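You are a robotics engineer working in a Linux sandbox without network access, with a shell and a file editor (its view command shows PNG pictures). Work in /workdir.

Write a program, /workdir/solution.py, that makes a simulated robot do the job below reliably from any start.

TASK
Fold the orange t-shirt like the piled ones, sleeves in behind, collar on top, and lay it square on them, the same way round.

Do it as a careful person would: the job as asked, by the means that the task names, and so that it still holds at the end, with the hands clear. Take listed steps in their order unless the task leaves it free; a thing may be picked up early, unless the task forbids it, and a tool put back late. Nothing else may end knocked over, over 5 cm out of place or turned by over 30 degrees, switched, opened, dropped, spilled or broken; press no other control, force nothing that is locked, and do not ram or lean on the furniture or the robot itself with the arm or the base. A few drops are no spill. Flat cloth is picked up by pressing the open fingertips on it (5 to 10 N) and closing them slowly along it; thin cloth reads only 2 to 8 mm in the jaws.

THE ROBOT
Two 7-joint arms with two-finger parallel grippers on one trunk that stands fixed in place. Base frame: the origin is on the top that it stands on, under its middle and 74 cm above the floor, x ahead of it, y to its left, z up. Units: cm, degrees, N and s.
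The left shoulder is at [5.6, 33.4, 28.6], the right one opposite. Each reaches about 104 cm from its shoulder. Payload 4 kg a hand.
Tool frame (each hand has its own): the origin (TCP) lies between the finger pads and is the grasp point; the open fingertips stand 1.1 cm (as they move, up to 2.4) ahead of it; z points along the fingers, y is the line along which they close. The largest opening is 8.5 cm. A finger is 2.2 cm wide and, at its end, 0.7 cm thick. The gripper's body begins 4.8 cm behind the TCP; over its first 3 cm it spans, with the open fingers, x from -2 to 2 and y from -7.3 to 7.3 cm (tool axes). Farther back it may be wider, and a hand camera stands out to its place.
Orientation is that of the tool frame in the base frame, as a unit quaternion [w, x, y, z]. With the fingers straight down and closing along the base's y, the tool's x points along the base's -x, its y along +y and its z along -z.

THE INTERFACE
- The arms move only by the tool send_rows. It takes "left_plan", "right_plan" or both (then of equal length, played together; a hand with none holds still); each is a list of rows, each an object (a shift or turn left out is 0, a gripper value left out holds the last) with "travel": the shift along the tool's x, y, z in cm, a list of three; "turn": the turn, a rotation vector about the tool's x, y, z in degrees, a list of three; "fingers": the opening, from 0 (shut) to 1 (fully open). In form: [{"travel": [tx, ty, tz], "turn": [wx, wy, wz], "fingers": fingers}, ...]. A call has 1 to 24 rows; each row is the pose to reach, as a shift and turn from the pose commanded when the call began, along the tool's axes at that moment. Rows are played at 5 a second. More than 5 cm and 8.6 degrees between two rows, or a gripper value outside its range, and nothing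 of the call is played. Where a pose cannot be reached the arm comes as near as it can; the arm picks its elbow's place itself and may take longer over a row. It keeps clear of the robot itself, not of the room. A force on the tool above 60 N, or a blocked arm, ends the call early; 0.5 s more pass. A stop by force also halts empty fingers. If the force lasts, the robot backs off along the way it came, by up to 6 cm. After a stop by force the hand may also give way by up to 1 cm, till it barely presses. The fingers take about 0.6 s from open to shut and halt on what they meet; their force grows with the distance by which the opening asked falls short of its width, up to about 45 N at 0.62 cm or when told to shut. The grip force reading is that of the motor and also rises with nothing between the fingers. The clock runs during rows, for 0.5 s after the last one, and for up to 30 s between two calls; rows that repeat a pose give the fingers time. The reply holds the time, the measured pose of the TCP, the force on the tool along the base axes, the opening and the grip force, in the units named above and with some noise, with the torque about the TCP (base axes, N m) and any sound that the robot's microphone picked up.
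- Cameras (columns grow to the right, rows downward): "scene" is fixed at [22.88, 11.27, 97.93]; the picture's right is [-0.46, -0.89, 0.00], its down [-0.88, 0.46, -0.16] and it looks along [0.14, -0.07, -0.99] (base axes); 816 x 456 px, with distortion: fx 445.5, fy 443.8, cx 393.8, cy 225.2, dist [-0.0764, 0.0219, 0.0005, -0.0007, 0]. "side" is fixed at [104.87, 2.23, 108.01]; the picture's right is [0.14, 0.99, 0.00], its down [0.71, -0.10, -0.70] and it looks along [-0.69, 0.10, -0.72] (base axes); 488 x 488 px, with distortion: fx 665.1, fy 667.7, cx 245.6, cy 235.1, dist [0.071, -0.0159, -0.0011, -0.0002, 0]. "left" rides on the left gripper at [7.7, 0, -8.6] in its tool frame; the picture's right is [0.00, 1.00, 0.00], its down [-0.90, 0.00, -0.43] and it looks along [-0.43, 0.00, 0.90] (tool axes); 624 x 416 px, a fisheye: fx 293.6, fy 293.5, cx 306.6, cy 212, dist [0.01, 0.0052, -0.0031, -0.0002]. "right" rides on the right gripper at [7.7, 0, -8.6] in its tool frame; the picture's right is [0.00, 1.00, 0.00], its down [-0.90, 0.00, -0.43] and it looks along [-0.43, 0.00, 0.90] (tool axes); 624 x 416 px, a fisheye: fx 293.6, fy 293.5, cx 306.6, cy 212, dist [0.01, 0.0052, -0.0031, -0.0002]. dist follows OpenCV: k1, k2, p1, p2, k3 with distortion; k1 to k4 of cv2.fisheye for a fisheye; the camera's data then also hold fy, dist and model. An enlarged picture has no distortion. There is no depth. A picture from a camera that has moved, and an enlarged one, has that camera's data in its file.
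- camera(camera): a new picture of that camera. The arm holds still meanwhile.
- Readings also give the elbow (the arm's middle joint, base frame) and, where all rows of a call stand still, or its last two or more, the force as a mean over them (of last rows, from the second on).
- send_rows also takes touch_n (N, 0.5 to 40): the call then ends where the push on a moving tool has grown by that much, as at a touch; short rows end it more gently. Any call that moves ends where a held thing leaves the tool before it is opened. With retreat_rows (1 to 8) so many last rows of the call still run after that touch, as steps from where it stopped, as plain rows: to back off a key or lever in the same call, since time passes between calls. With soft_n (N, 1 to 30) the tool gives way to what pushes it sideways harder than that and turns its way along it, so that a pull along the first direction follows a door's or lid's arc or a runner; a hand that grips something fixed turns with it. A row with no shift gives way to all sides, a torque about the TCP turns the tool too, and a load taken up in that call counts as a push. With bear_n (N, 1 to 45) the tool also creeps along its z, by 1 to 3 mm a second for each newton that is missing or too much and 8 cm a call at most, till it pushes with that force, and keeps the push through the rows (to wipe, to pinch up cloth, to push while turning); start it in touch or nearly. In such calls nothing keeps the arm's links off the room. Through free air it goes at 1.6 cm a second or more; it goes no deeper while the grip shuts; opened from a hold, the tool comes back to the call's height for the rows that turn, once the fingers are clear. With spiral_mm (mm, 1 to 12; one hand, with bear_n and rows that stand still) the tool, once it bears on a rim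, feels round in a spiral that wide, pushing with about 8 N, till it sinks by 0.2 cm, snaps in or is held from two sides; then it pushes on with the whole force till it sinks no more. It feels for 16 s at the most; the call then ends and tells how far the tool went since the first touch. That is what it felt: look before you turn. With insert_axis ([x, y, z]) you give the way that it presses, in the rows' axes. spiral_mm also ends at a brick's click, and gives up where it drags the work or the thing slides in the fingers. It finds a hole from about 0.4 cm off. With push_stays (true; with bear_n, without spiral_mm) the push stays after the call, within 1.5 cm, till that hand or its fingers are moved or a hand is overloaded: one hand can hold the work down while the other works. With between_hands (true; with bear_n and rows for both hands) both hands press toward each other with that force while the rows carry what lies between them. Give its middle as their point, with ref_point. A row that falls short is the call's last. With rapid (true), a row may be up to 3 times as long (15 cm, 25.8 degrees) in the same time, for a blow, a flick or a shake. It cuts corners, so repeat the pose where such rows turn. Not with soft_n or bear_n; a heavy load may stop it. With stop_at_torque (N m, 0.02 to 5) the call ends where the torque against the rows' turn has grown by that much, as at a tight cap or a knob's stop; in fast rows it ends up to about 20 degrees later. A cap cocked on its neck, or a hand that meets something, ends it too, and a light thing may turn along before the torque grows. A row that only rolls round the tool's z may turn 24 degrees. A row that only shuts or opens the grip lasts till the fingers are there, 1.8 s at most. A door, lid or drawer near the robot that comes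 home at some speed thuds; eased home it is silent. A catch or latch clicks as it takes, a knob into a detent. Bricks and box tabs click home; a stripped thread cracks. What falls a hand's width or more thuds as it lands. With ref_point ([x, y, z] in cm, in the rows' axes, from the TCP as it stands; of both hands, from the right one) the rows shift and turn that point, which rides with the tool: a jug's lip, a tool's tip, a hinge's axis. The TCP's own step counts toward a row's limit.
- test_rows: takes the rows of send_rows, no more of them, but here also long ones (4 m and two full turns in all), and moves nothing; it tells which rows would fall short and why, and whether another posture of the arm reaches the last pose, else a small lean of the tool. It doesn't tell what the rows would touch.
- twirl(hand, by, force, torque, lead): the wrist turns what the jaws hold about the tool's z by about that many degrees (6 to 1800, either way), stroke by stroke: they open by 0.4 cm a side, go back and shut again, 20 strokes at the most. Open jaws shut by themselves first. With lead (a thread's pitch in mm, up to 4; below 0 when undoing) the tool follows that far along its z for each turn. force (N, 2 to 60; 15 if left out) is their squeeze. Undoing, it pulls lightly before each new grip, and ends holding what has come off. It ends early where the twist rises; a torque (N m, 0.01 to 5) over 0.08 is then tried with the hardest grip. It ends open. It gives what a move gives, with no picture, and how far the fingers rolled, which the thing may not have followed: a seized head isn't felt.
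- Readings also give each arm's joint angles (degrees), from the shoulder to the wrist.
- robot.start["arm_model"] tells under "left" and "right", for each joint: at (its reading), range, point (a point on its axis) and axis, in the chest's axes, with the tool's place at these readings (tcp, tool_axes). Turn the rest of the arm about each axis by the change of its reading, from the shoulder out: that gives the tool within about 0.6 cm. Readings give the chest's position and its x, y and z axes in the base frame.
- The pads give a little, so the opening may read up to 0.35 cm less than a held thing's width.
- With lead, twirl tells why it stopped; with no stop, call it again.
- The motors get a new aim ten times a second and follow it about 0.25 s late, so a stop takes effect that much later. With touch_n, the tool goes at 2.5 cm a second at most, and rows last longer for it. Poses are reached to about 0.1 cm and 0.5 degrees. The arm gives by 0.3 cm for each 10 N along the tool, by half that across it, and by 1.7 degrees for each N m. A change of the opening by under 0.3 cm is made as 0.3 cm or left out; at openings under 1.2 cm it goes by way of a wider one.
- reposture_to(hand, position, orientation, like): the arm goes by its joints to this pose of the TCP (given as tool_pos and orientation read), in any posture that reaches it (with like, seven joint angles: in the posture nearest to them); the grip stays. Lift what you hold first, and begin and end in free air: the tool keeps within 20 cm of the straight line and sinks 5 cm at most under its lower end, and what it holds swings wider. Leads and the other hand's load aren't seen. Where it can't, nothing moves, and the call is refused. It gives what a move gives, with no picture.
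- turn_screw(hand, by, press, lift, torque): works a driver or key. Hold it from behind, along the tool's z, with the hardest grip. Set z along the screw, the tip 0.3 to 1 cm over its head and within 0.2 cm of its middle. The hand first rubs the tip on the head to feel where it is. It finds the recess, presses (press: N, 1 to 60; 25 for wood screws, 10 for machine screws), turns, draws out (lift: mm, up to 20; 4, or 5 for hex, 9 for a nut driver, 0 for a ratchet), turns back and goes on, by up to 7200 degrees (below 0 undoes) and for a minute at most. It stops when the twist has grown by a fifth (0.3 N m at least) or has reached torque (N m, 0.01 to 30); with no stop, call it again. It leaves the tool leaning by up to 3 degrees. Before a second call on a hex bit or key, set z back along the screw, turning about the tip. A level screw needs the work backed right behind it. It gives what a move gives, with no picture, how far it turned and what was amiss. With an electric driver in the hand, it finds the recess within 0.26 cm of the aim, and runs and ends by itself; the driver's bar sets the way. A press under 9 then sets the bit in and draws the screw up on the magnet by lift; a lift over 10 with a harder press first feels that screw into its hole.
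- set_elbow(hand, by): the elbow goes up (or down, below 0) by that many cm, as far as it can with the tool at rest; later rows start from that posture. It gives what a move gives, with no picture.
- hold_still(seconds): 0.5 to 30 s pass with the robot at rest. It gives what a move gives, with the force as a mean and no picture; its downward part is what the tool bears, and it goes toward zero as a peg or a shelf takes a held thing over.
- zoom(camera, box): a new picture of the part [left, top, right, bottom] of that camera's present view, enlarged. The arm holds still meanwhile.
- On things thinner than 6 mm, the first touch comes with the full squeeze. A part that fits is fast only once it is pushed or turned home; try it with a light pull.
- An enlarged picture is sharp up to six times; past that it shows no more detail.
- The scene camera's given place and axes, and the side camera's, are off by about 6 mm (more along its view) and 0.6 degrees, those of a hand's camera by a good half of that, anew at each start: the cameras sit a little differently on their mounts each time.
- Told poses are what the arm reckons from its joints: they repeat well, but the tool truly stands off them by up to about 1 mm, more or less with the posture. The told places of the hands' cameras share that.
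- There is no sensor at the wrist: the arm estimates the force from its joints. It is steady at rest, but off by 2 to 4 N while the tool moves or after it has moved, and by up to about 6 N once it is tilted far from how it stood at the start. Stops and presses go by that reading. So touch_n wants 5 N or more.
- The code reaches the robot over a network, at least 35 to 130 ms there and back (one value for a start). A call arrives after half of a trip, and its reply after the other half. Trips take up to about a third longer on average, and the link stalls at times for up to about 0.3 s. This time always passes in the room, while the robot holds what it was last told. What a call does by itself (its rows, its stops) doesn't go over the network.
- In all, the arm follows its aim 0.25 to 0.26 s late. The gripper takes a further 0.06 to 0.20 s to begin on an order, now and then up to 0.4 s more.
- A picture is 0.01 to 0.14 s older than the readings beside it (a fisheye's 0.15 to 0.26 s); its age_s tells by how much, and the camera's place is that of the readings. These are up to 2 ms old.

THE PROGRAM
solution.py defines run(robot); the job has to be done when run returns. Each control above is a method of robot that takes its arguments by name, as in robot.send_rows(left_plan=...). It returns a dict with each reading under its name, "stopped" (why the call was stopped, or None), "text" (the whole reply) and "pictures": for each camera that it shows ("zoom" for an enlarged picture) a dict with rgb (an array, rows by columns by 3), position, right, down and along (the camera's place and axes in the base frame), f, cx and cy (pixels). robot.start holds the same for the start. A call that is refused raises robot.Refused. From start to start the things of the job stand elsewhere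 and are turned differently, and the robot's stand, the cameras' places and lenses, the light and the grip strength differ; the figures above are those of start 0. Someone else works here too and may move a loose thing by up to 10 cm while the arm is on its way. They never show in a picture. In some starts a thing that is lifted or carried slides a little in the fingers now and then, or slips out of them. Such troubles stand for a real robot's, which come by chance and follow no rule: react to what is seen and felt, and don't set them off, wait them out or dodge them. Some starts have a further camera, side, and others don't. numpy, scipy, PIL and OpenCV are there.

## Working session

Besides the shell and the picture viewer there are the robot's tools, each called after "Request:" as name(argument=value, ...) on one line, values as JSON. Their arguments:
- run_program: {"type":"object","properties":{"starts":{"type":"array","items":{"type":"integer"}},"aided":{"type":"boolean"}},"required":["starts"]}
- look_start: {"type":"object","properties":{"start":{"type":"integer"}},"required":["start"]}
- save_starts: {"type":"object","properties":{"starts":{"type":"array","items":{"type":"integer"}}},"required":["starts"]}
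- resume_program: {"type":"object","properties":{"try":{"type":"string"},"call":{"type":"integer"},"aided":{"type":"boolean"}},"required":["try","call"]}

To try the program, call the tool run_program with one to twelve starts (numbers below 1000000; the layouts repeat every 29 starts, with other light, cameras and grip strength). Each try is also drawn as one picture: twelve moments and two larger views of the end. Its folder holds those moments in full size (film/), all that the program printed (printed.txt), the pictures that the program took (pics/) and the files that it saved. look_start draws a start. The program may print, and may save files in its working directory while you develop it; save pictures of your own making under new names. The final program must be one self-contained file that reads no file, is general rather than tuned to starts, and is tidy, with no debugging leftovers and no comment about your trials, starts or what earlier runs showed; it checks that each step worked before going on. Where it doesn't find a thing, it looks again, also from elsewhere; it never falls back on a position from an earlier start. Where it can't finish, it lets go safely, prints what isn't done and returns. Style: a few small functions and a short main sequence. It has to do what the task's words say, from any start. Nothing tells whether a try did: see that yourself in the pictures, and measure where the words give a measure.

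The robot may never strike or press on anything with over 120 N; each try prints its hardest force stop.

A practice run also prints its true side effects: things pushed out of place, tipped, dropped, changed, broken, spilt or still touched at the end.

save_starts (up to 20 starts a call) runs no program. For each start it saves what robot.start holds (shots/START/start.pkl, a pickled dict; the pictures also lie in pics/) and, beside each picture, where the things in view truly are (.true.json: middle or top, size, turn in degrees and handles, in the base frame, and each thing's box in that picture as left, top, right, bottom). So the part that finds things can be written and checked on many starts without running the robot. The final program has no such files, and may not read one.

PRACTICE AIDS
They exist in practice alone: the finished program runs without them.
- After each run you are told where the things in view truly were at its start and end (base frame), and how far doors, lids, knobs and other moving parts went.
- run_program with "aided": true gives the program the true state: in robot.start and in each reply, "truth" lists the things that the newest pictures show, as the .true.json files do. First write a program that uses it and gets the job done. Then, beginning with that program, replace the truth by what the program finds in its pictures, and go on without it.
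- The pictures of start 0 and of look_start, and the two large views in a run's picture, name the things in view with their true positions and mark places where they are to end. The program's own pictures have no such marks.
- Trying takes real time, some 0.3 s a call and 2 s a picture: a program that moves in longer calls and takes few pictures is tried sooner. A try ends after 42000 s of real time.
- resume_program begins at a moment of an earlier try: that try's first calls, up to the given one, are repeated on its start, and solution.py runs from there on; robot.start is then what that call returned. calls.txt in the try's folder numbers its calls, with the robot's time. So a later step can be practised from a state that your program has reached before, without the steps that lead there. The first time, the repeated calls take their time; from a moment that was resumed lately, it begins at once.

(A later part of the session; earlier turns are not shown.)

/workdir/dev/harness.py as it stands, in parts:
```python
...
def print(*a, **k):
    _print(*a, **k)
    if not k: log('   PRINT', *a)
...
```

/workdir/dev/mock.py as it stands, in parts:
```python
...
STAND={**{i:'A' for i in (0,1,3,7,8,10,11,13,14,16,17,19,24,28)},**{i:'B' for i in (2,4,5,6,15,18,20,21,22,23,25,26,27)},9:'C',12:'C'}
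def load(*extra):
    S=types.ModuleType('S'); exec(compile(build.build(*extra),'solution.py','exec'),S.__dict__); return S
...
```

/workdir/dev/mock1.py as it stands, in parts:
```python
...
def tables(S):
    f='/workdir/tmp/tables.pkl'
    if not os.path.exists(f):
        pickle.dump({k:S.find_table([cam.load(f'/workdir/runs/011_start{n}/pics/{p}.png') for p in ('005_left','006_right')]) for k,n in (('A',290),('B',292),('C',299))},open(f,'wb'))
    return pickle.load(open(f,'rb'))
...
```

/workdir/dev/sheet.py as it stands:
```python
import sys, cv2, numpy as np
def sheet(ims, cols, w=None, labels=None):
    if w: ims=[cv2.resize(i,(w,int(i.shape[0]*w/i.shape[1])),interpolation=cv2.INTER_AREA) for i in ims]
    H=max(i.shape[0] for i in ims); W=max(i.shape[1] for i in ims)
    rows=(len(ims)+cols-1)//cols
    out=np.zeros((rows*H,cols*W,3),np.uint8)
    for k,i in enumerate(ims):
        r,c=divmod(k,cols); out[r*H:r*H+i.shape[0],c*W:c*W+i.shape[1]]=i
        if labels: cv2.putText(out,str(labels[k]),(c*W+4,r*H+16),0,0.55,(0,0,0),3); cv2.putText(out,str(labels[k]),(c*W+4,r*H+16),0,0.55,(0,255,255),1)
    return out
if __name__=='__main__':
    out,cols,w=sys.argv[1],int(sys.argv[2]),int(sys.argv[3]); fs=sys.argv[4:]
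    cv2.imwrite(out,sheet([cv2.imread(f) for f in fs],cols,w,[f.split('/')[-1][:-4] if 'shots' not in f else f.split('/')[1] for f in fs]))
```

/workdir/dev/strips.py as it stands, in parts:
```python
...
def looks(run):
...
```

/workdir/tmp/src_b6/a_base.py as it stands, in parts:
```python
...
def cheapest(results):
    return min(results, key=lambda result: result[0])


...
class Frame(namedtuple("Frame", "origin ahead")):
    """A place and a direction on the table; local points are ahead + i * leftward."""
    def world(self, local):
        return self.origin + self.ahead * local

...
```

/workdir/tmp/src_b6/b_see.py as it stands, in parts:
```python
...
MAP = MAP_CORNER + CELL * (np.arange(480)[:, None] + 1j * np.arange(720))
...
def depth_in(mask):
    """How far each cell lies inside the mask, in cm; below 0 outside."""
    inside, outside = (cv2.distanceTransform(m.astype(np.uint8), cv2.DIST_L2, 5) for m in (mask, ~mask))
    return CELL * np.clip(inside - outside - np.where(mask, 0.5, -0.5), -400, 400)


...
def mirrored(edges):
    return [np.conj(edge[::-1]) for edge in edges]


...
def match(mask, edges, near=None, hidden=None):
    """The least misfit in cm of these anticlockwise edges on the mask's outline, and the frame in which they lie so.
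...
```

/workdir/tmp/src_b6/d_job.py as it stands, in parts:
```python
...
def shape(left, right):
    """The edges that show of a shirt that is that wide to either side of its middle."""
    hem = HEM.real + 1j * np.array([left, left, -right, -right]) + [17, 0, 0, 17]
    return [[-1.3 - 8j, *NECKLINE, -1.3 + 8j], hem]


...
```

```bash
cd /workdir; cat > tmp/k2.py <<'EOF'
import sys,pickle,os; sys.path.insert(0,'/workdir/dev'); sys.path.insert(0,'/workdir/tmp')
import mock,cam,numpy as np,cv2
from mock import STAND
from multiprocessing import Pool
S=mock.load(); T=pickle.load(open('/workdir/tmp/tables.pkl','rb')); L=pickle.load(open('/workdir/tmp/looks.pkl','rb'))
def mask(o): return np.unpackbits(o['shirt']).reshape(S.MAP.shape)>0
def job(o):
    m=mask(o); i=int(o['run'].split('start')[1])%29; edge=S.depth_in(T[STAND[i]][0])
    own=np.array([complex(*p[:2]) for p in o['own']])
    r={}
    r['whole']=S.match(m,S.SKIRT+S.YOKE); r['skirt']=S.match(m,S.SKIRT,hidden=edge<.5); r['upper']=S.cheapest([S.match(m,e) for e in (S.UPPER_EDGE,S.mirrored(S.UPPER_EDGE))])
    return {k:(float(v[0]),complex(v[1].origin),complex(v[1].ahead)) for k,v in r.items()}
if __name__=='__main__':
    L2=[o for o in L if o['op'] in('open_out','spread')]
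    with Pool(2) as p: R=p.map(job,L2)
    for o,r in zip(L2,R):
        o['m']=r; own=np.array([complex(*p[:2]) for p in o['own']]); f=S.Frame(*r['skirt'][1:]); h=f.world(np.array([S.HEM,np.conj(S.HEM)]))
        e=min(np.abs(h-own[:2]).max(),np.abs(h[::-1]-own[:2]).max())
        f=S.Frame(*r['upper'][1:]); en=abs(f.world(-1.7)-complex(*o['neck'][:2]))
        print(o['run'],os.path.basename(o['f'])[:3],o['op'][:6],'whole %.2f skirt %.2f (err %.0f) upper %.2f (err %.0f) print %.0f hemw %.0f'%(r['whole'][0],r['skirt'][0],e,r['upper'][0],en,o['printed'],abs(own[0]-own[1])),'BADSKIRT' if r['skirt'][0]<.75 and e>8 else '','BADUPPER' if r['skirt'][0]>=.75 and r['upper'][0]<.65 and en>7 else '')
    pickle.dump(L2,open('/workdir/tmp/looks2.pkl','wb'))
EOF
time python3 tmp/k2.py
```

```text
013_start10 055 open_o whole 1.62 skirt 1.33 (err 24) upper 0.93 (err 3) print 0 hemw 27  
013_start10 093 open_o whole 1.68 skirt 1.30 (err 29) upper 0.58 (err 1) print 1 hemw 30  
013_start10 111 spread whole 1.24 skirt 0.62 (err 3) upper 0.67 (err 2) print 46 hemw 29  
013_start10 129 spread whole 1.27 skirt 0.98 (err 9) upper 0.73 (err 2) print 0 hemw 25  
013_start12 068 open_o whole 1.56 skirt 1.16 (err 18) upper 0.62 (err 1) print 11 hemw 27  
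013_start12 087 spread whole 0.71 skirt 0.69 (err 4) upper 1.13 (err 9) print 0 hemw 29  
013_start20 050 open_o whole 1.34 skirt 0.45 (err 2) upper 1.21 (err 20) print 0 hemw 30  
013_start20 070 spread whole 0.62 skirt 0.35 (err 1) upper 0.94 (err 5) print 52 hemw 30  
013_start20 088 spread whole 0.64 skirt 0.68 (err 4) upper 0.93 (err 27) print 0 hemw 28  
013_start24 051 open_o whole 1.77 skirt 1.41 (err 22) upper 0.69 (err 9) print 0 hemw 27  
013_start24 124 open_o whole 1.63 skirt 1.15 (err 11) upper 0.84 (err 11) print 0 hemw 28  
013_start5 050 open_o whole 1.78 skirt 1.19 (err 25) upper 0.67 (err 9) print 0 hemw 27  
013_start5 088 open_o whole 1.67 skirt 0.96 (err 16) upper 0.51 (err 0) print 0 hemw 30  
013_start5 107 spread whole 0.70 skirt 0.74 (err 3) upper 0.70 (err 4) print 0 hemw 27  
013_start5 125 spread whole 0.60 skirt 0.28 (err 0) upper 0.72 (err 3) print 0 hemw 30  
013_start9 051 open_o whole 1.35 skirt 0.48 (err 3) upper 1.24 (err 17) print 0 hemw 28  
013_start9 108 open_o whole 1.37 skirt 0.51 (err 3) upper 1.08 (err 24) print 0 hemw 28  
014_start12 068 open_o whole 1.34 skirt 1.16 (err 17) upper 0.37 (err 1) print 30 hemw 28  
014_start12 087 spread whole 1.56 skirt 1.01 (err 29) upper 1.10 (err 11) print 0 hemw 19  
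014_start12 122 open_o whole 1.38 skirt 0.56 (err 1) upper 1.22 (err 19) print 0 hemw 31  
014_start12 140 spread whole 0.80 skirt 0.64 (err 1) upper 0.74 (err 1) print 47 hemw 31  
014_start13 051 open_o whole 1.49 skirt 0.86 (err 17) upper 0.65 (err 2) print 0 hemw 25  
014_start13 070 spread whole 0.65 skirt 0.48 (err 1) upper 0.75 (err 5) print 0 hemw 31  
014_start18 051 open_o whole 1.37 skirt 0.50 (err 2) upper 1.21 (err 20) print 0 hemw 32  
014_start18 071 spread whole 0.46 skirt 0.31 (err 1) upper 0.80 (err 3) print 51 hemw 31  
014_start18 089 spread whole 0.67 skirt 0.33 (err 1) upper 1.01 (err 10) print 0 hemw 32  
014_start18 096 spread whole 0.66 skirt 0.34 (err 1) upper 1.02 (err 9) print 0 hemw 32  
014_start25 050 open_o whole 1.57 skirt 1.04 (err 26) upper 0.63 (err 1) print 5 hemw 30  
014_start25 069 spread whole 1.01 skirt 0.98 (err 49) upper 1.08 (err 3) print 0 hemw 30  
014_start25 106 open_o whole 1.68 skirt 0.96 (err 7) upper 0.75 (err 2) print 0 hemw 27  
014_start25 142 open_o whole 1.64 skirt 0.98 (err 2) upper 1.21 (err 19) print 0 hemw 31  
014_start3 051 open_o whole 1.27 skirt 0.49 (err 1) upper 1.23 (err 19) print 0 hemw 30  
014_start3 071 spread whole 0.60 skirt 0.53 (err 2) upper 0.90 (err 2) print 50 hemw 31  
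014_start3 089 spread whole 1.01 skirt 1.16 (err 4) upper 0.51 (err 2) print 0 hemw 26  
014_start3 107 spread whole 0.67 skirt 0.47 (err 1) upper 0.74 (err 3) print 0 hemw 31  
014_start6 121 open_o whole 1.37 skirt 0.52 (err 1) upper 1.23 (err 21) print 0 hemw 32  
014_start6 139 spread whole 0.43 skirt 0.37 (err 1) upper 1.05 (err 4) print 48 hemw 30  
015_start12 050 open_o whole 1.35 skirt 0.43 (err 1) upper 1.11 (err 5) print 0 hemw 31  
015_start12 074 spread whole 0.81 skirt 0.63 (err 1) upper 0.91 (err 1) print 0 hemw 31  
015_start12 092 spread whole 0.82 skirt 0.55 (err 4) upper 0.87 (err 2) print 47 hemw 29  
015_start13 050 open_o whole 1.54 skirt 0.50 (err 3) upper 0.87 (err 23) print 0 hemw 29  
015_start13 055 open_o whole 1.56 skirt 0.62 (err 3) upper 0.82 (err 24) print 0 hemw 29  
015_start13 094 open_o whole 1.64 skirt 1.38 (err 19) upper 0.45 (err 1) print 47 hemw 20  
015_start13 114 spread whole 0.60 skirt 0.30 (err 1) upper 0.60 (err 2) print 47 hemw 30  
015_start13 131 spread whole 0.95 skirt 0.44 (err 3) upper 1.06 (err 2) print 48 hemw 29  
015_start13 200 open_o whole 1.53 skirt 1.18 (err 45) upper 0.48 (err 1) print 0 hemw 11  
015_start13 217 spread whole 1.37 skirt 1.07 (err 6) upper 0.72 (err 10) print 46 hemw 29  
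015_start18 050 open_o whole 1.31 skirt 0.51 (err 2) upper 1.25 (err 19) print 0 hemw 31  
015_start18 073 spread whole 0.60 skirt 0.44 (err 1) upper 1.01 (err 6) print 50 hemw 30  
015_start25 049 open_o whole 1.35 skirt 0.45 (err 1) upper 1.22 (err 15) print 0 hemw 31  
015_start25 071 spread whole 0.66 skirt 0.49 (err 1) upper 0.82 (err 2) print 50 hemw 32  
015_start25 163 open_o whole 1.66 skirt 1.21 (err 27) upper 1.16 (err 36) print 5 hemw 30  
015_start25 197 open_o whole 1.71 skirt 1.34 (err 25) upper 0.71 (err 4) print 27 hemw 25  
015_start25 231 open_o whole 1.32 skirt 0.30 (err 1) upper 1.23 (err 28) print 13 hemw 31  
015_start3 051 open_o whole 1.33 skirt 0.44 (err 1) upper 1.21 (err 24) print 0 hemw 30  
015_start3 071 spread whole 0.66 skirt 0.48 (err 1) upper 0.94 (err 2) print 51 hemw 30  
015_start3 166 open_o whole 1.66 skirt 1.21 (err 29) upper 0.88 (err 20) print 0 hemw 20  
015_start3 201 open_o whole 1.73 skirt 1.34 (err 24) upper 0.89 (err 0) print 44 hemw 25  
015_start3 235 open_o whole 1.44 skirt 0.73 (err 1) upper 1.05 (err 17) print 27 hemw 31  
015_start3 253 spread whole 0.61 skirt 0.35 (err 1) upper 0.99 (err 8) print 47 hemw 31  
015_start6 050 open_o whole 1.35 skirt 0.57 (err 1) upper 1.21 (err 21) print 0 hemw 31  
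015_start6 073 spread whole 0.89 skirt 0.54 (err 1) upper 0.75 (err 1) print 50 hemw 31  
016_start13 052 open_o whole 1.25 skirt 0.35 (err 1) upper 1.27 (err 20) print 0 hemw 29  
016_start13 071 spread whole 0.44 skirt 0.32 (err 3) upper 0.90 (err 2) print 47 hemw 28  
016_start13 090 spread whole 1.53 skirt 1.07 (err 9) upper 0.79 (err 30) print 42 hemw 25  
016_start13 125 open_o whole 1.31 skirt 0.20 (err 1) upper 1.27 (err 22) print 0 hemw 30  
016_start13 143 spread whole 0.64 skirt 0.38 (err 1) upper 0.77 (err 1) print 0 hemw 30  
016_start13 163 spread whole 1.65 skirt 0.93 (err 7) upper 1.18 (err 12) print 37 hemw 23  
016_start17 052 open_o whole 1.34 skirt 0.38 (err 2) upper 1.25 (err 8) print 0 hemw 28  
016_start17 071 spread whole 0.61 skirt 0.43 (err 2) upper 0.80 (err 1) print 47 hemw 28  
016_start24 051 open_o whole 1.29 skirt 0.29 (err 1) upper 1.21 (err 23) print 0 hemw 31  
016_start24 071 spread whole 0.91 skirt 0.44 (err 4) upper 0.75 (err 3) print 46 hemw 27  
016_start25 050 open_o whole 1.30 skirt 0.45 (err 1) upper 1.19 (err 19) print 0 hemw 31  
016_start25 070 spread whole 0.53 skirt 0.33 (err 1) upper 0.84 (err 3) print 48 hemw 31  
016_start26 057 open_o whole 1.35 skirt 0.55 (err 1) upper 1.22 (err 20) print 0 hemw 31  
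016_start26 079 spread whole 0.74 skirt 0.56 (err 1) upper 1.03 (err 8) print 48 hemw 31  
016_start9 051 open_o whole 1.33 skirt 0.50 (err 2) upper 1.22 (err 26) print 0 hemw 30  
016_start9 077 spread whole 0.80 skirt 0.63 (err 2) upper 0.84 (err 1) print 0 hemw 29  
016_start9 105 spread whole 0.99 skirt 0.63 (err 3) upper 0.72 (err 4) print 45 hemw 26  
016_start9 125 spread whole 0.46 skirt 0.26 (err 2) upper 1.04 (err 6) print 47 hemw 29  
017_start0 050 open_o whole 1.29 skirt 0.47 (err 1) upper 1.22 (err 22) print 0 hemw 31  
017_start0 070 spread whole 0.88 skirt 0.51 (err 3) upper 0.69 (err 1) print 49 hemw 29  
017_start0 222 spread whole 0.57 skirt 0.50 (err 2) upper 0.94 (err 3) print 49 hemw 29  
017_start13 053 open_o whole 1.35 skirt 0.47 (err 1) upper 1.17 (err 24) print 0 hemw 30  
017_start13 074 spread whole 0.73 skirt 0.44 (err 2) upper 0.58 (err 1) print 0 hemw 31  
017_start13 092 spread whole 0.54 skirt 0.42 (err 1) upper 0.58 (err 1) print 49 hemw 31  
017_start13 114 spread whole 0.68 skirt 0.62 (err 3) upper 0.86 (err 3) print 48 hemw 27  
017_start15 124 open_o whole 1.48 skirt 0.83 (err 4) upper 1.20 (err 7) print 46 hemw 26  
017_start16 050 open_o whole 1.31 skirt 0.47 (err 1) upper 1.23 (err 23) print 0 hemw 30  
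017_start16 118 spread whole 1.64 skirt 1.17 (err 15) upper 1.06 (err 34) print 24 hemw 2  
017_start16 153 open_o whole 1.57 skirt 1.03 (err 27) upper 0.84 (err 24) print 0 hemw 5  
017_start19 051 open_o whole 1.34 skirt 0.55 (err 1) upper 1.17 (err 24) print 0 hemw 31  
017_start19 074 spread whole 0.50 skirt 0.37 (err 1) upper 0.76 (err 1) print 45 hemw 30  
017_start23 052 open_o whole 1.29 skirt 0.65 (err 32) upper 1.19 (err 20) print 0 hemw 31 BADSKIRT 
017_start23 073 spread whole 1.38 skirt 0.66 (err 7) upper 0.61 (err 3) print 0 hemw 28  
017_start23 093 spread whole 1.36 skirt 0.80 (err 13) upper 0.49 (err 0) print 49 hemw 28  
017_start23 113 spread whole 0.74 skirt 0.41 (err 1) upper 0.46 (err 1) print 50 hemw 29  
018_start1 052 open_o whole 1.33 skirt 0.34 (err 1) upper 1.24 (err 22) print 0 hemw 29  
018_start1 071 spread whole 0.53 skirt 0.47 (err 2) upper 0.85 (err 3) print 50 hemw 28  
018_start15 052 open_o whole 1.29 skirt 0.59 (err 31) upper 1.23 (err 25) print 0 hemw 31 BADSKIRT 
018_start15 063 open_o whole 1.30 skirt 0.58 (err 31) upper 1.22 (err 25) print 0 hemw 31 BADSKIRT 
018_start15 109 spread whole 0.76 skirt 0.50 (err 1) upper 0.71 (err 0) print 48 hemw 30  
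018_start15 132 spread whole 0.66 skirt 0.45 (err 2) upper 0.78 (err 1) print 48 hemw 31  
018_start15 222 open_o whole 1.65 skirt 1.25 (err 32) upper 0.74 (err 18) print 0 hemw 17  
018_start16 052 open_o whole 1.30 skirt 0.49 (err 31) upper 1.17 (err 24) print 0 hemw 31 BADSKIRT 
018_start16 076 spread whole 1.26 skirt 0.51 (err 28) upper 0.66 (err 3) print 0 hemw 12 BADSKIRT 
018_start16 098 spread whole 1.36 skirt 0.79 (err 30) upper 0.80 (err 4) print 43 hemw 18  
018_start16 139 open_o whole 1.46 skirt 1.36 (err 15) upper 0.45 (err 1) print 49 hemw 29  
018_start16 157 spread whole 0.71 skirt 0.36 (err 1) upper 0.48 (err 1) print 49 hemw 30  
018_start21 052 open_o whole 1.54 skirt 1.18 (err 26) upper 0.64 (err 1) print 0 hemw 23  
018_start21 075 spread whole 1.48 skirt 0.83 (err 5) upper 1.15 (err 28) print 28 hemw 27  
018_start21 113 open_o whole 1.37 skirt 1.18 (err 18) upper 0.67 (err 3) print 51 hemw 19  
018_start28 051 open_o whole 1.41 skirt 0.62 (err 2) upper 1.03 (err 24) print 0 hemw 31  
018_start28 070 spread whole 0.68 skirt 0.61 (err 5) upper 0.90 (err 5) print 45 hemw 31  
018_start7 051 open_o whole 1.29 skirt 0.55 (err 31) upper 1.24 (err 22) print 0 hemw 31 BADSKIRT 
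018_start7 073 spread whole 1.31 skirt 0.71 (err 29) upper 0.97 (err 7) print 0 hemw 21 BADSKIRT 
018_start7 112 open_o whole 1.35 skirt 0.52 (err 2) upper 1.23 (err 15) print 0 hemw 29  
018_start7 130 spread whole 0.97 skirt 0.68 (err 6) upper 0.89 (err 5) print 0 hemw 23  
018_start7 152 spread whole 1.42 skirt 0.65 (err 7) upper 0.95 (err 4) print 47 hemw 27  
018_start7 169 spread whole 1.32 skirt 0.70 (err 5) upper 0.93 (err 3) print 47 hemw 28  
real	0m24.365s
user	0m37.887s
sys	0m8.695s
```

```bash
cd /workdir; python3 dev/strips.py 018_start1 018_start28 017_start13 017_start19 017_start23; grep -h "ALL" runs/018_start1/log.txt runs/018_start28/log.txt | cut -c1-1500; ls runs/018_start1
```

```text
   ALL [{'name': 'orange t-shirt', 'centre': [51.8, 29.8, 5.8], 'corners': [[45.1, 44.0, 4.3], [38.1, 26.9, 5.4], [56.4, 18.2, 5.4], [63.7, 33.4, 6.9]], 'top_z': 8.5, 'own_corners': [[44.3, 25.9, 5.4], [46.1, 32.7, 5.8], [45.1, 30.6, 5.0], [47.9, 31.6, 4.7]], 'lies_open': 0.29, 'neck': [41.5, 36.6, 4.3]}, {'name': 'folded blue t-shirt', 'centre': [49.8, 30.4, 3.1], 'size': [18.9, 22.9, 2.1], 'yaw': 65.0, 'tilt': 0, 'foot_top_z': [2.1, 4.2]}, {'name': 'folded green t-shirt', 'centre': [50.1, 31.0, 1.0], 'size': [18.9, 22.9, 2.1], 'yaw': 63.0, 'tilt': 0, 'foot_top_z': [-0.2, 2.2]}]
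   ALL [{'name': 'orange t-shirt', 'centre': [47.2, 27.0, 6.2], 'corners': [[34.7, 31.6, 5.2], [43.4, 14.1, 6.0], [58.6, 22.3, 4.7], [50.4, 41.2, 5.2]], 'top_z': 9.6, 'own_corners': [[42.8, 30.9, 5.4], [50.2, 31.0, 4.3], [42.9, 32.7, 4.7], [42.6, 30.6, 5.7]], 'lies_open': 0.3, 'neck': [41.8, 39.9, 5.0]}, {'name': 'folded blue t-shirt', 'centre': [46.0, 27.8, 3.1], 'size': [18.9, 22.9, 2.1], 'yaw': 28.0, 'tilt': 0, 'foot_top_z': [2.1, 4.2]}, {'name': 'folded green t-shirt', 'centre': [46.9, 28.0, 1.0], 'size': [18.9, 22.9, 2.1], 'yaw': 26.0, 'tilt': 0, 'foot_top_z': [-0.2, 2.2]}]
calls.txt
film
film.png
log.txt
pics
printed.txt
solution.py
```

View /workdir/tmp/a.png

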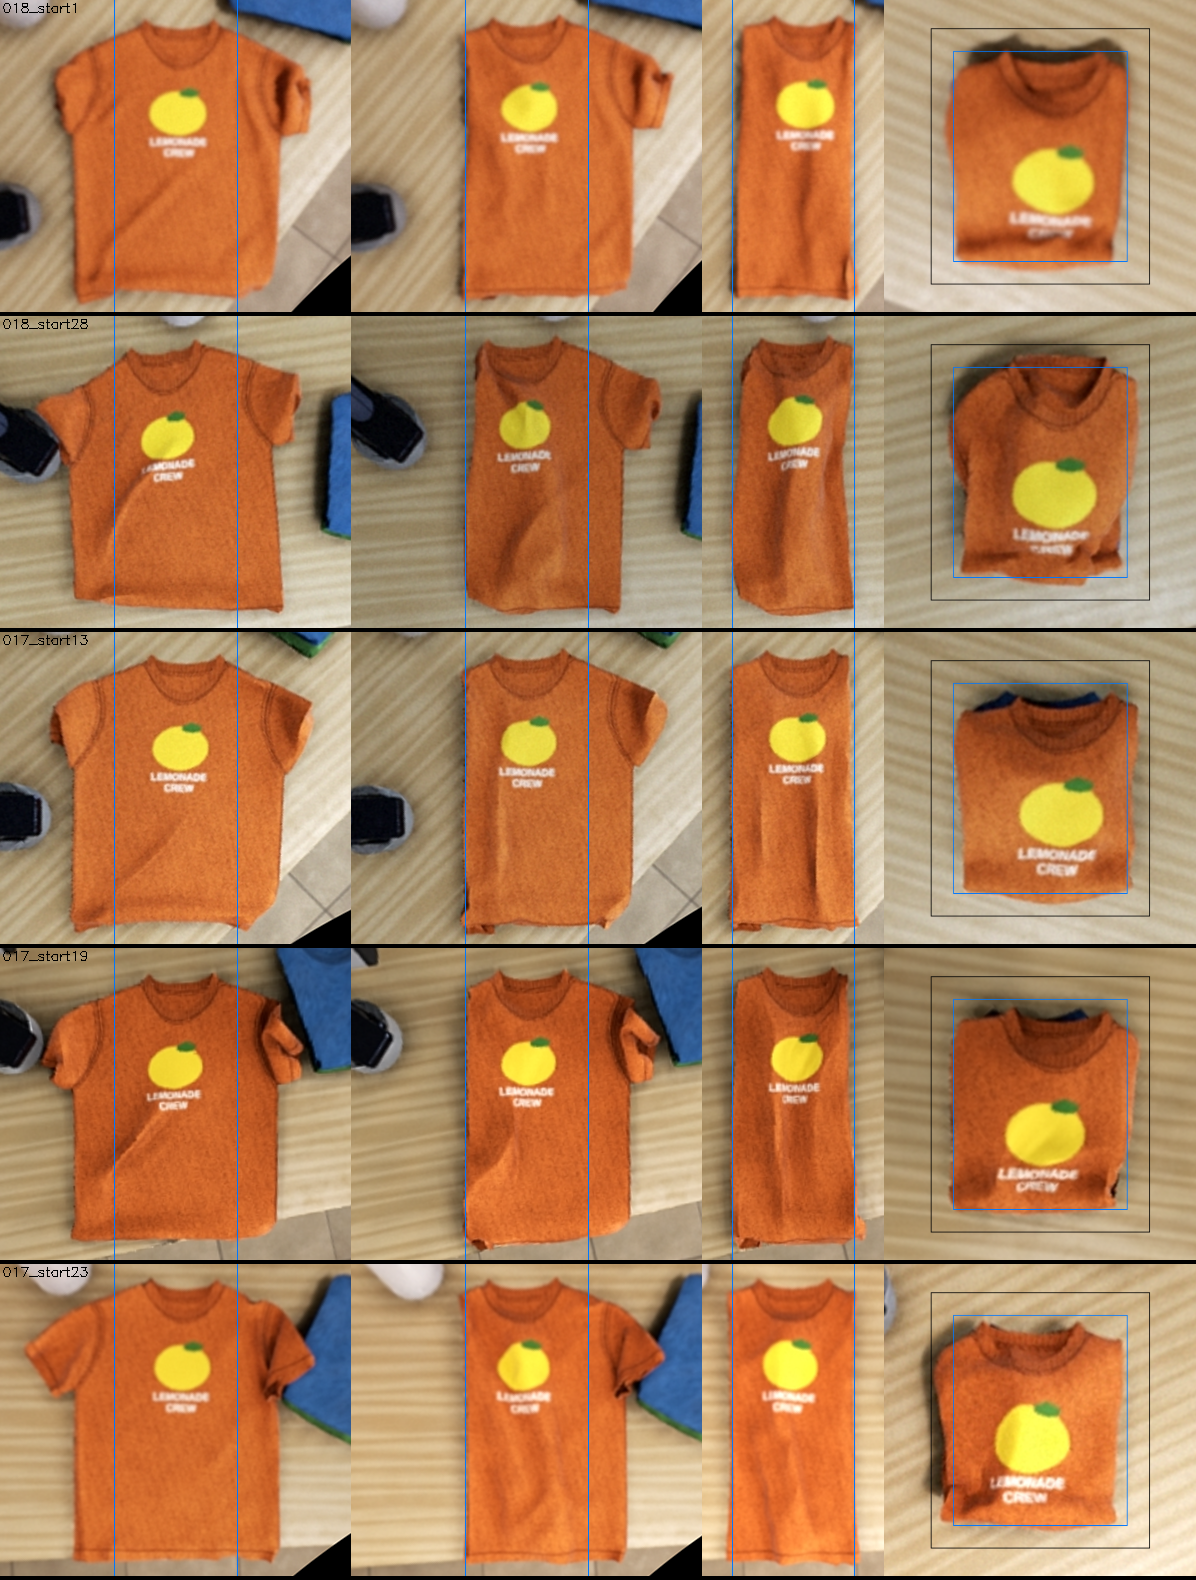

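```bash
cd /workdir; for r in runs/01[5-8]_start*; do grep -h "   ALL" $r/log.txt | sed -E "s/.*'top_z': ([0-9.]+), 'own.*'lies_open': ([0-9.]+), 'neck': (\[[^]]*\]).*/$(basename $r) top \1 open \2 neck \3/"; done; python3 dev/fin.py 018_start1 018_start28 017_start13 017_start19
```

```text
015_start12 top 8.6 open 0.31 neck [37.9, -14.5, 4.2]
015_start18 top 8.9 open 0.34 neck [18.0, 18.2, 3.7]
015_start6 top 8.9 open 0.33 neck [21.7, 15.8, 4.3]
016_start17 top 8.0 open 0.28 neck [35.7, 33.7, 4.3]
016_start24 top 8.5 open 0.28 neck [44.0, 52.4, 4.3]
016_start25 top 9.3 open 0.29 neck [19.5, 22.7, 4.3]
016_start26 top 8.2 open 0.29 neck [15.8, 12.6, 4.3]
016_start9 top 8.4 open 0.27 neck [32.8, -6.3, 4.3]
017_start13 top 8.8 open 0.28 neck [34.5, 43.7, 4.3]
017_start19 top 8.4 open 0.29 neck [33.9, 42.1, 4.3]
017_start23 top 9.0 open 0.29 neck [14.6, 15.6, 4.3]
018_start1 top 8.5 open 0.29 neck [41.5, 36.6, 4.3]
018_start28 top 9.6 open 0.3 neck [41.8, 39.9, 5.0]
```

View /workdir/tmp/a.png

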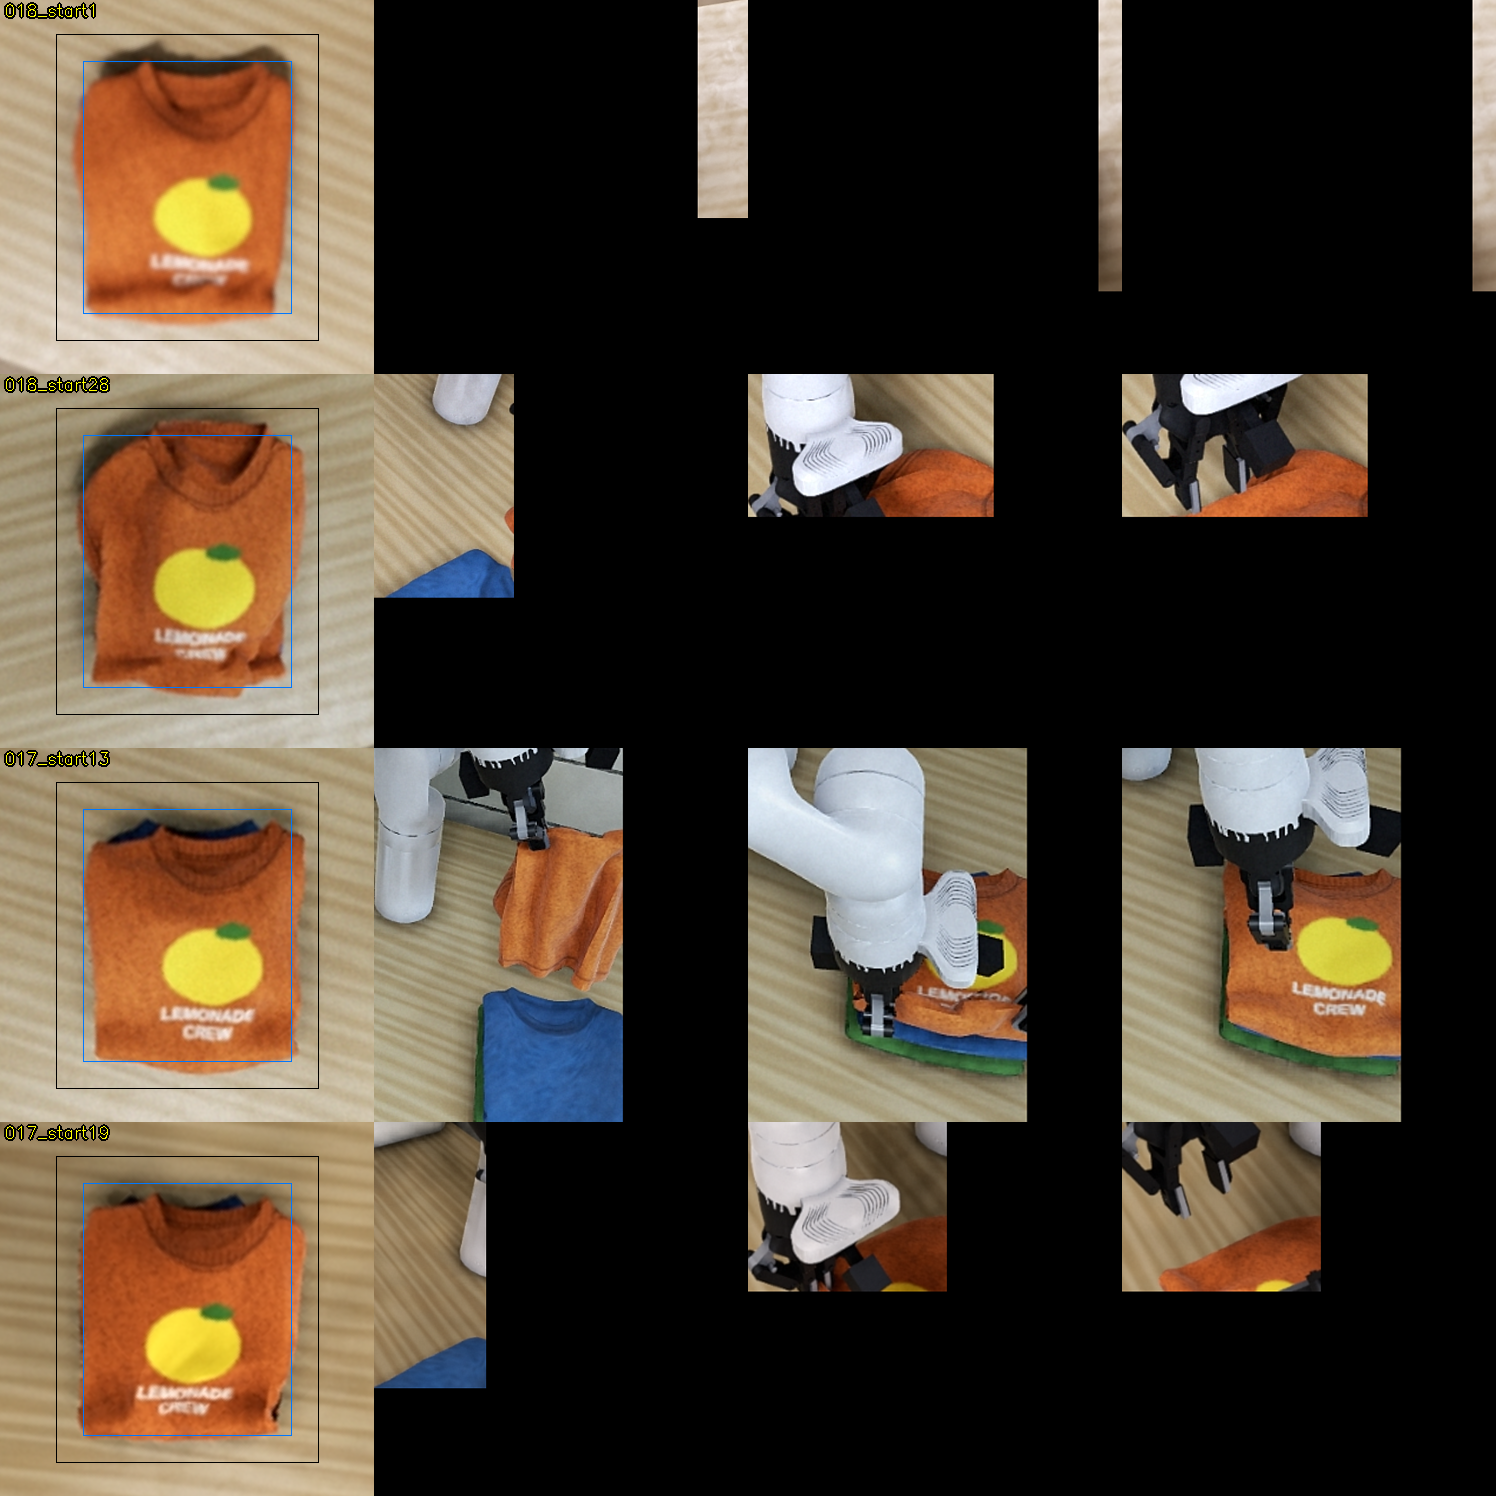

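```bash
cd /workdir; ls runs/018_start28/film; python3 -c "
import cv2,glob,numpy as np
ims=[]
for r in ('018_start28','018_start1'):
    im=cv2.imread(f'runs/{r}/film.png'); print(im.shape); ims.append(im[im.shape[0]*45//100:])
cv2.imwrite('tmp/a.png',np.vstack(ims))"
```

```text
00_0s.png
01_25s.png
02_47s.png
03_64s.png
04_75s.png
05_94s.png
06_111s.png
07_125s.png
08_146s.png
09_158s.png
10_190s.png
11_199s.png
(1000, 1280, 3)
(1000, 1280, 3)
```

View /workdir/tmp/a.png

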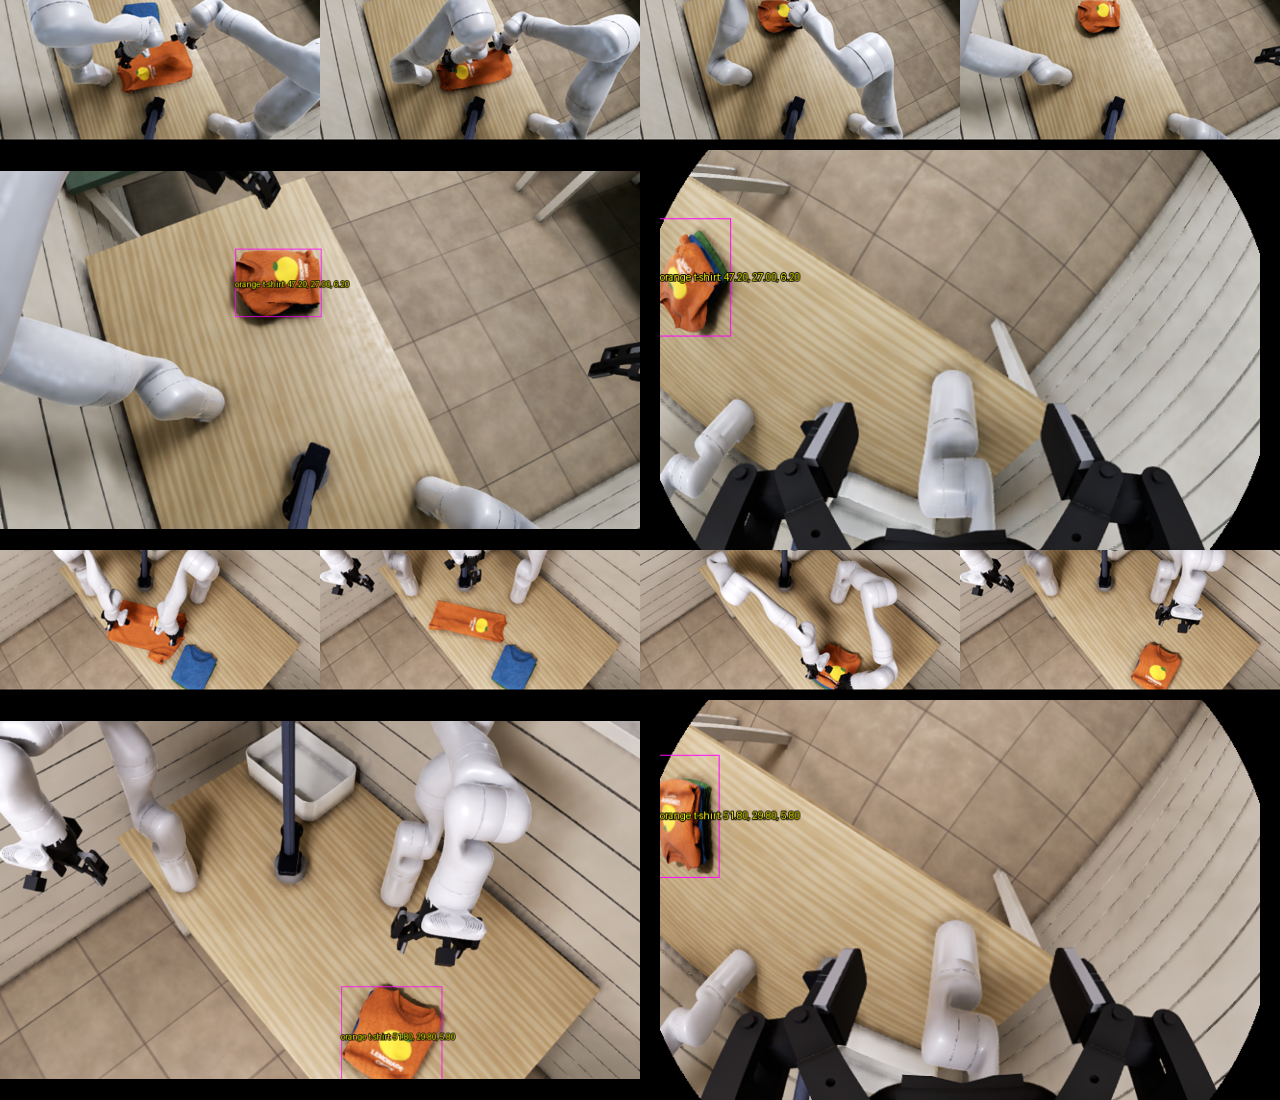

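```bash
cd /workdir; time python3 dev/ideal.py 2 4 5 6 15 18 20 21 22 23 25 26 27
```

```text
real	0m50.710s
user	1m31.511s
sys	0m0.542s
```

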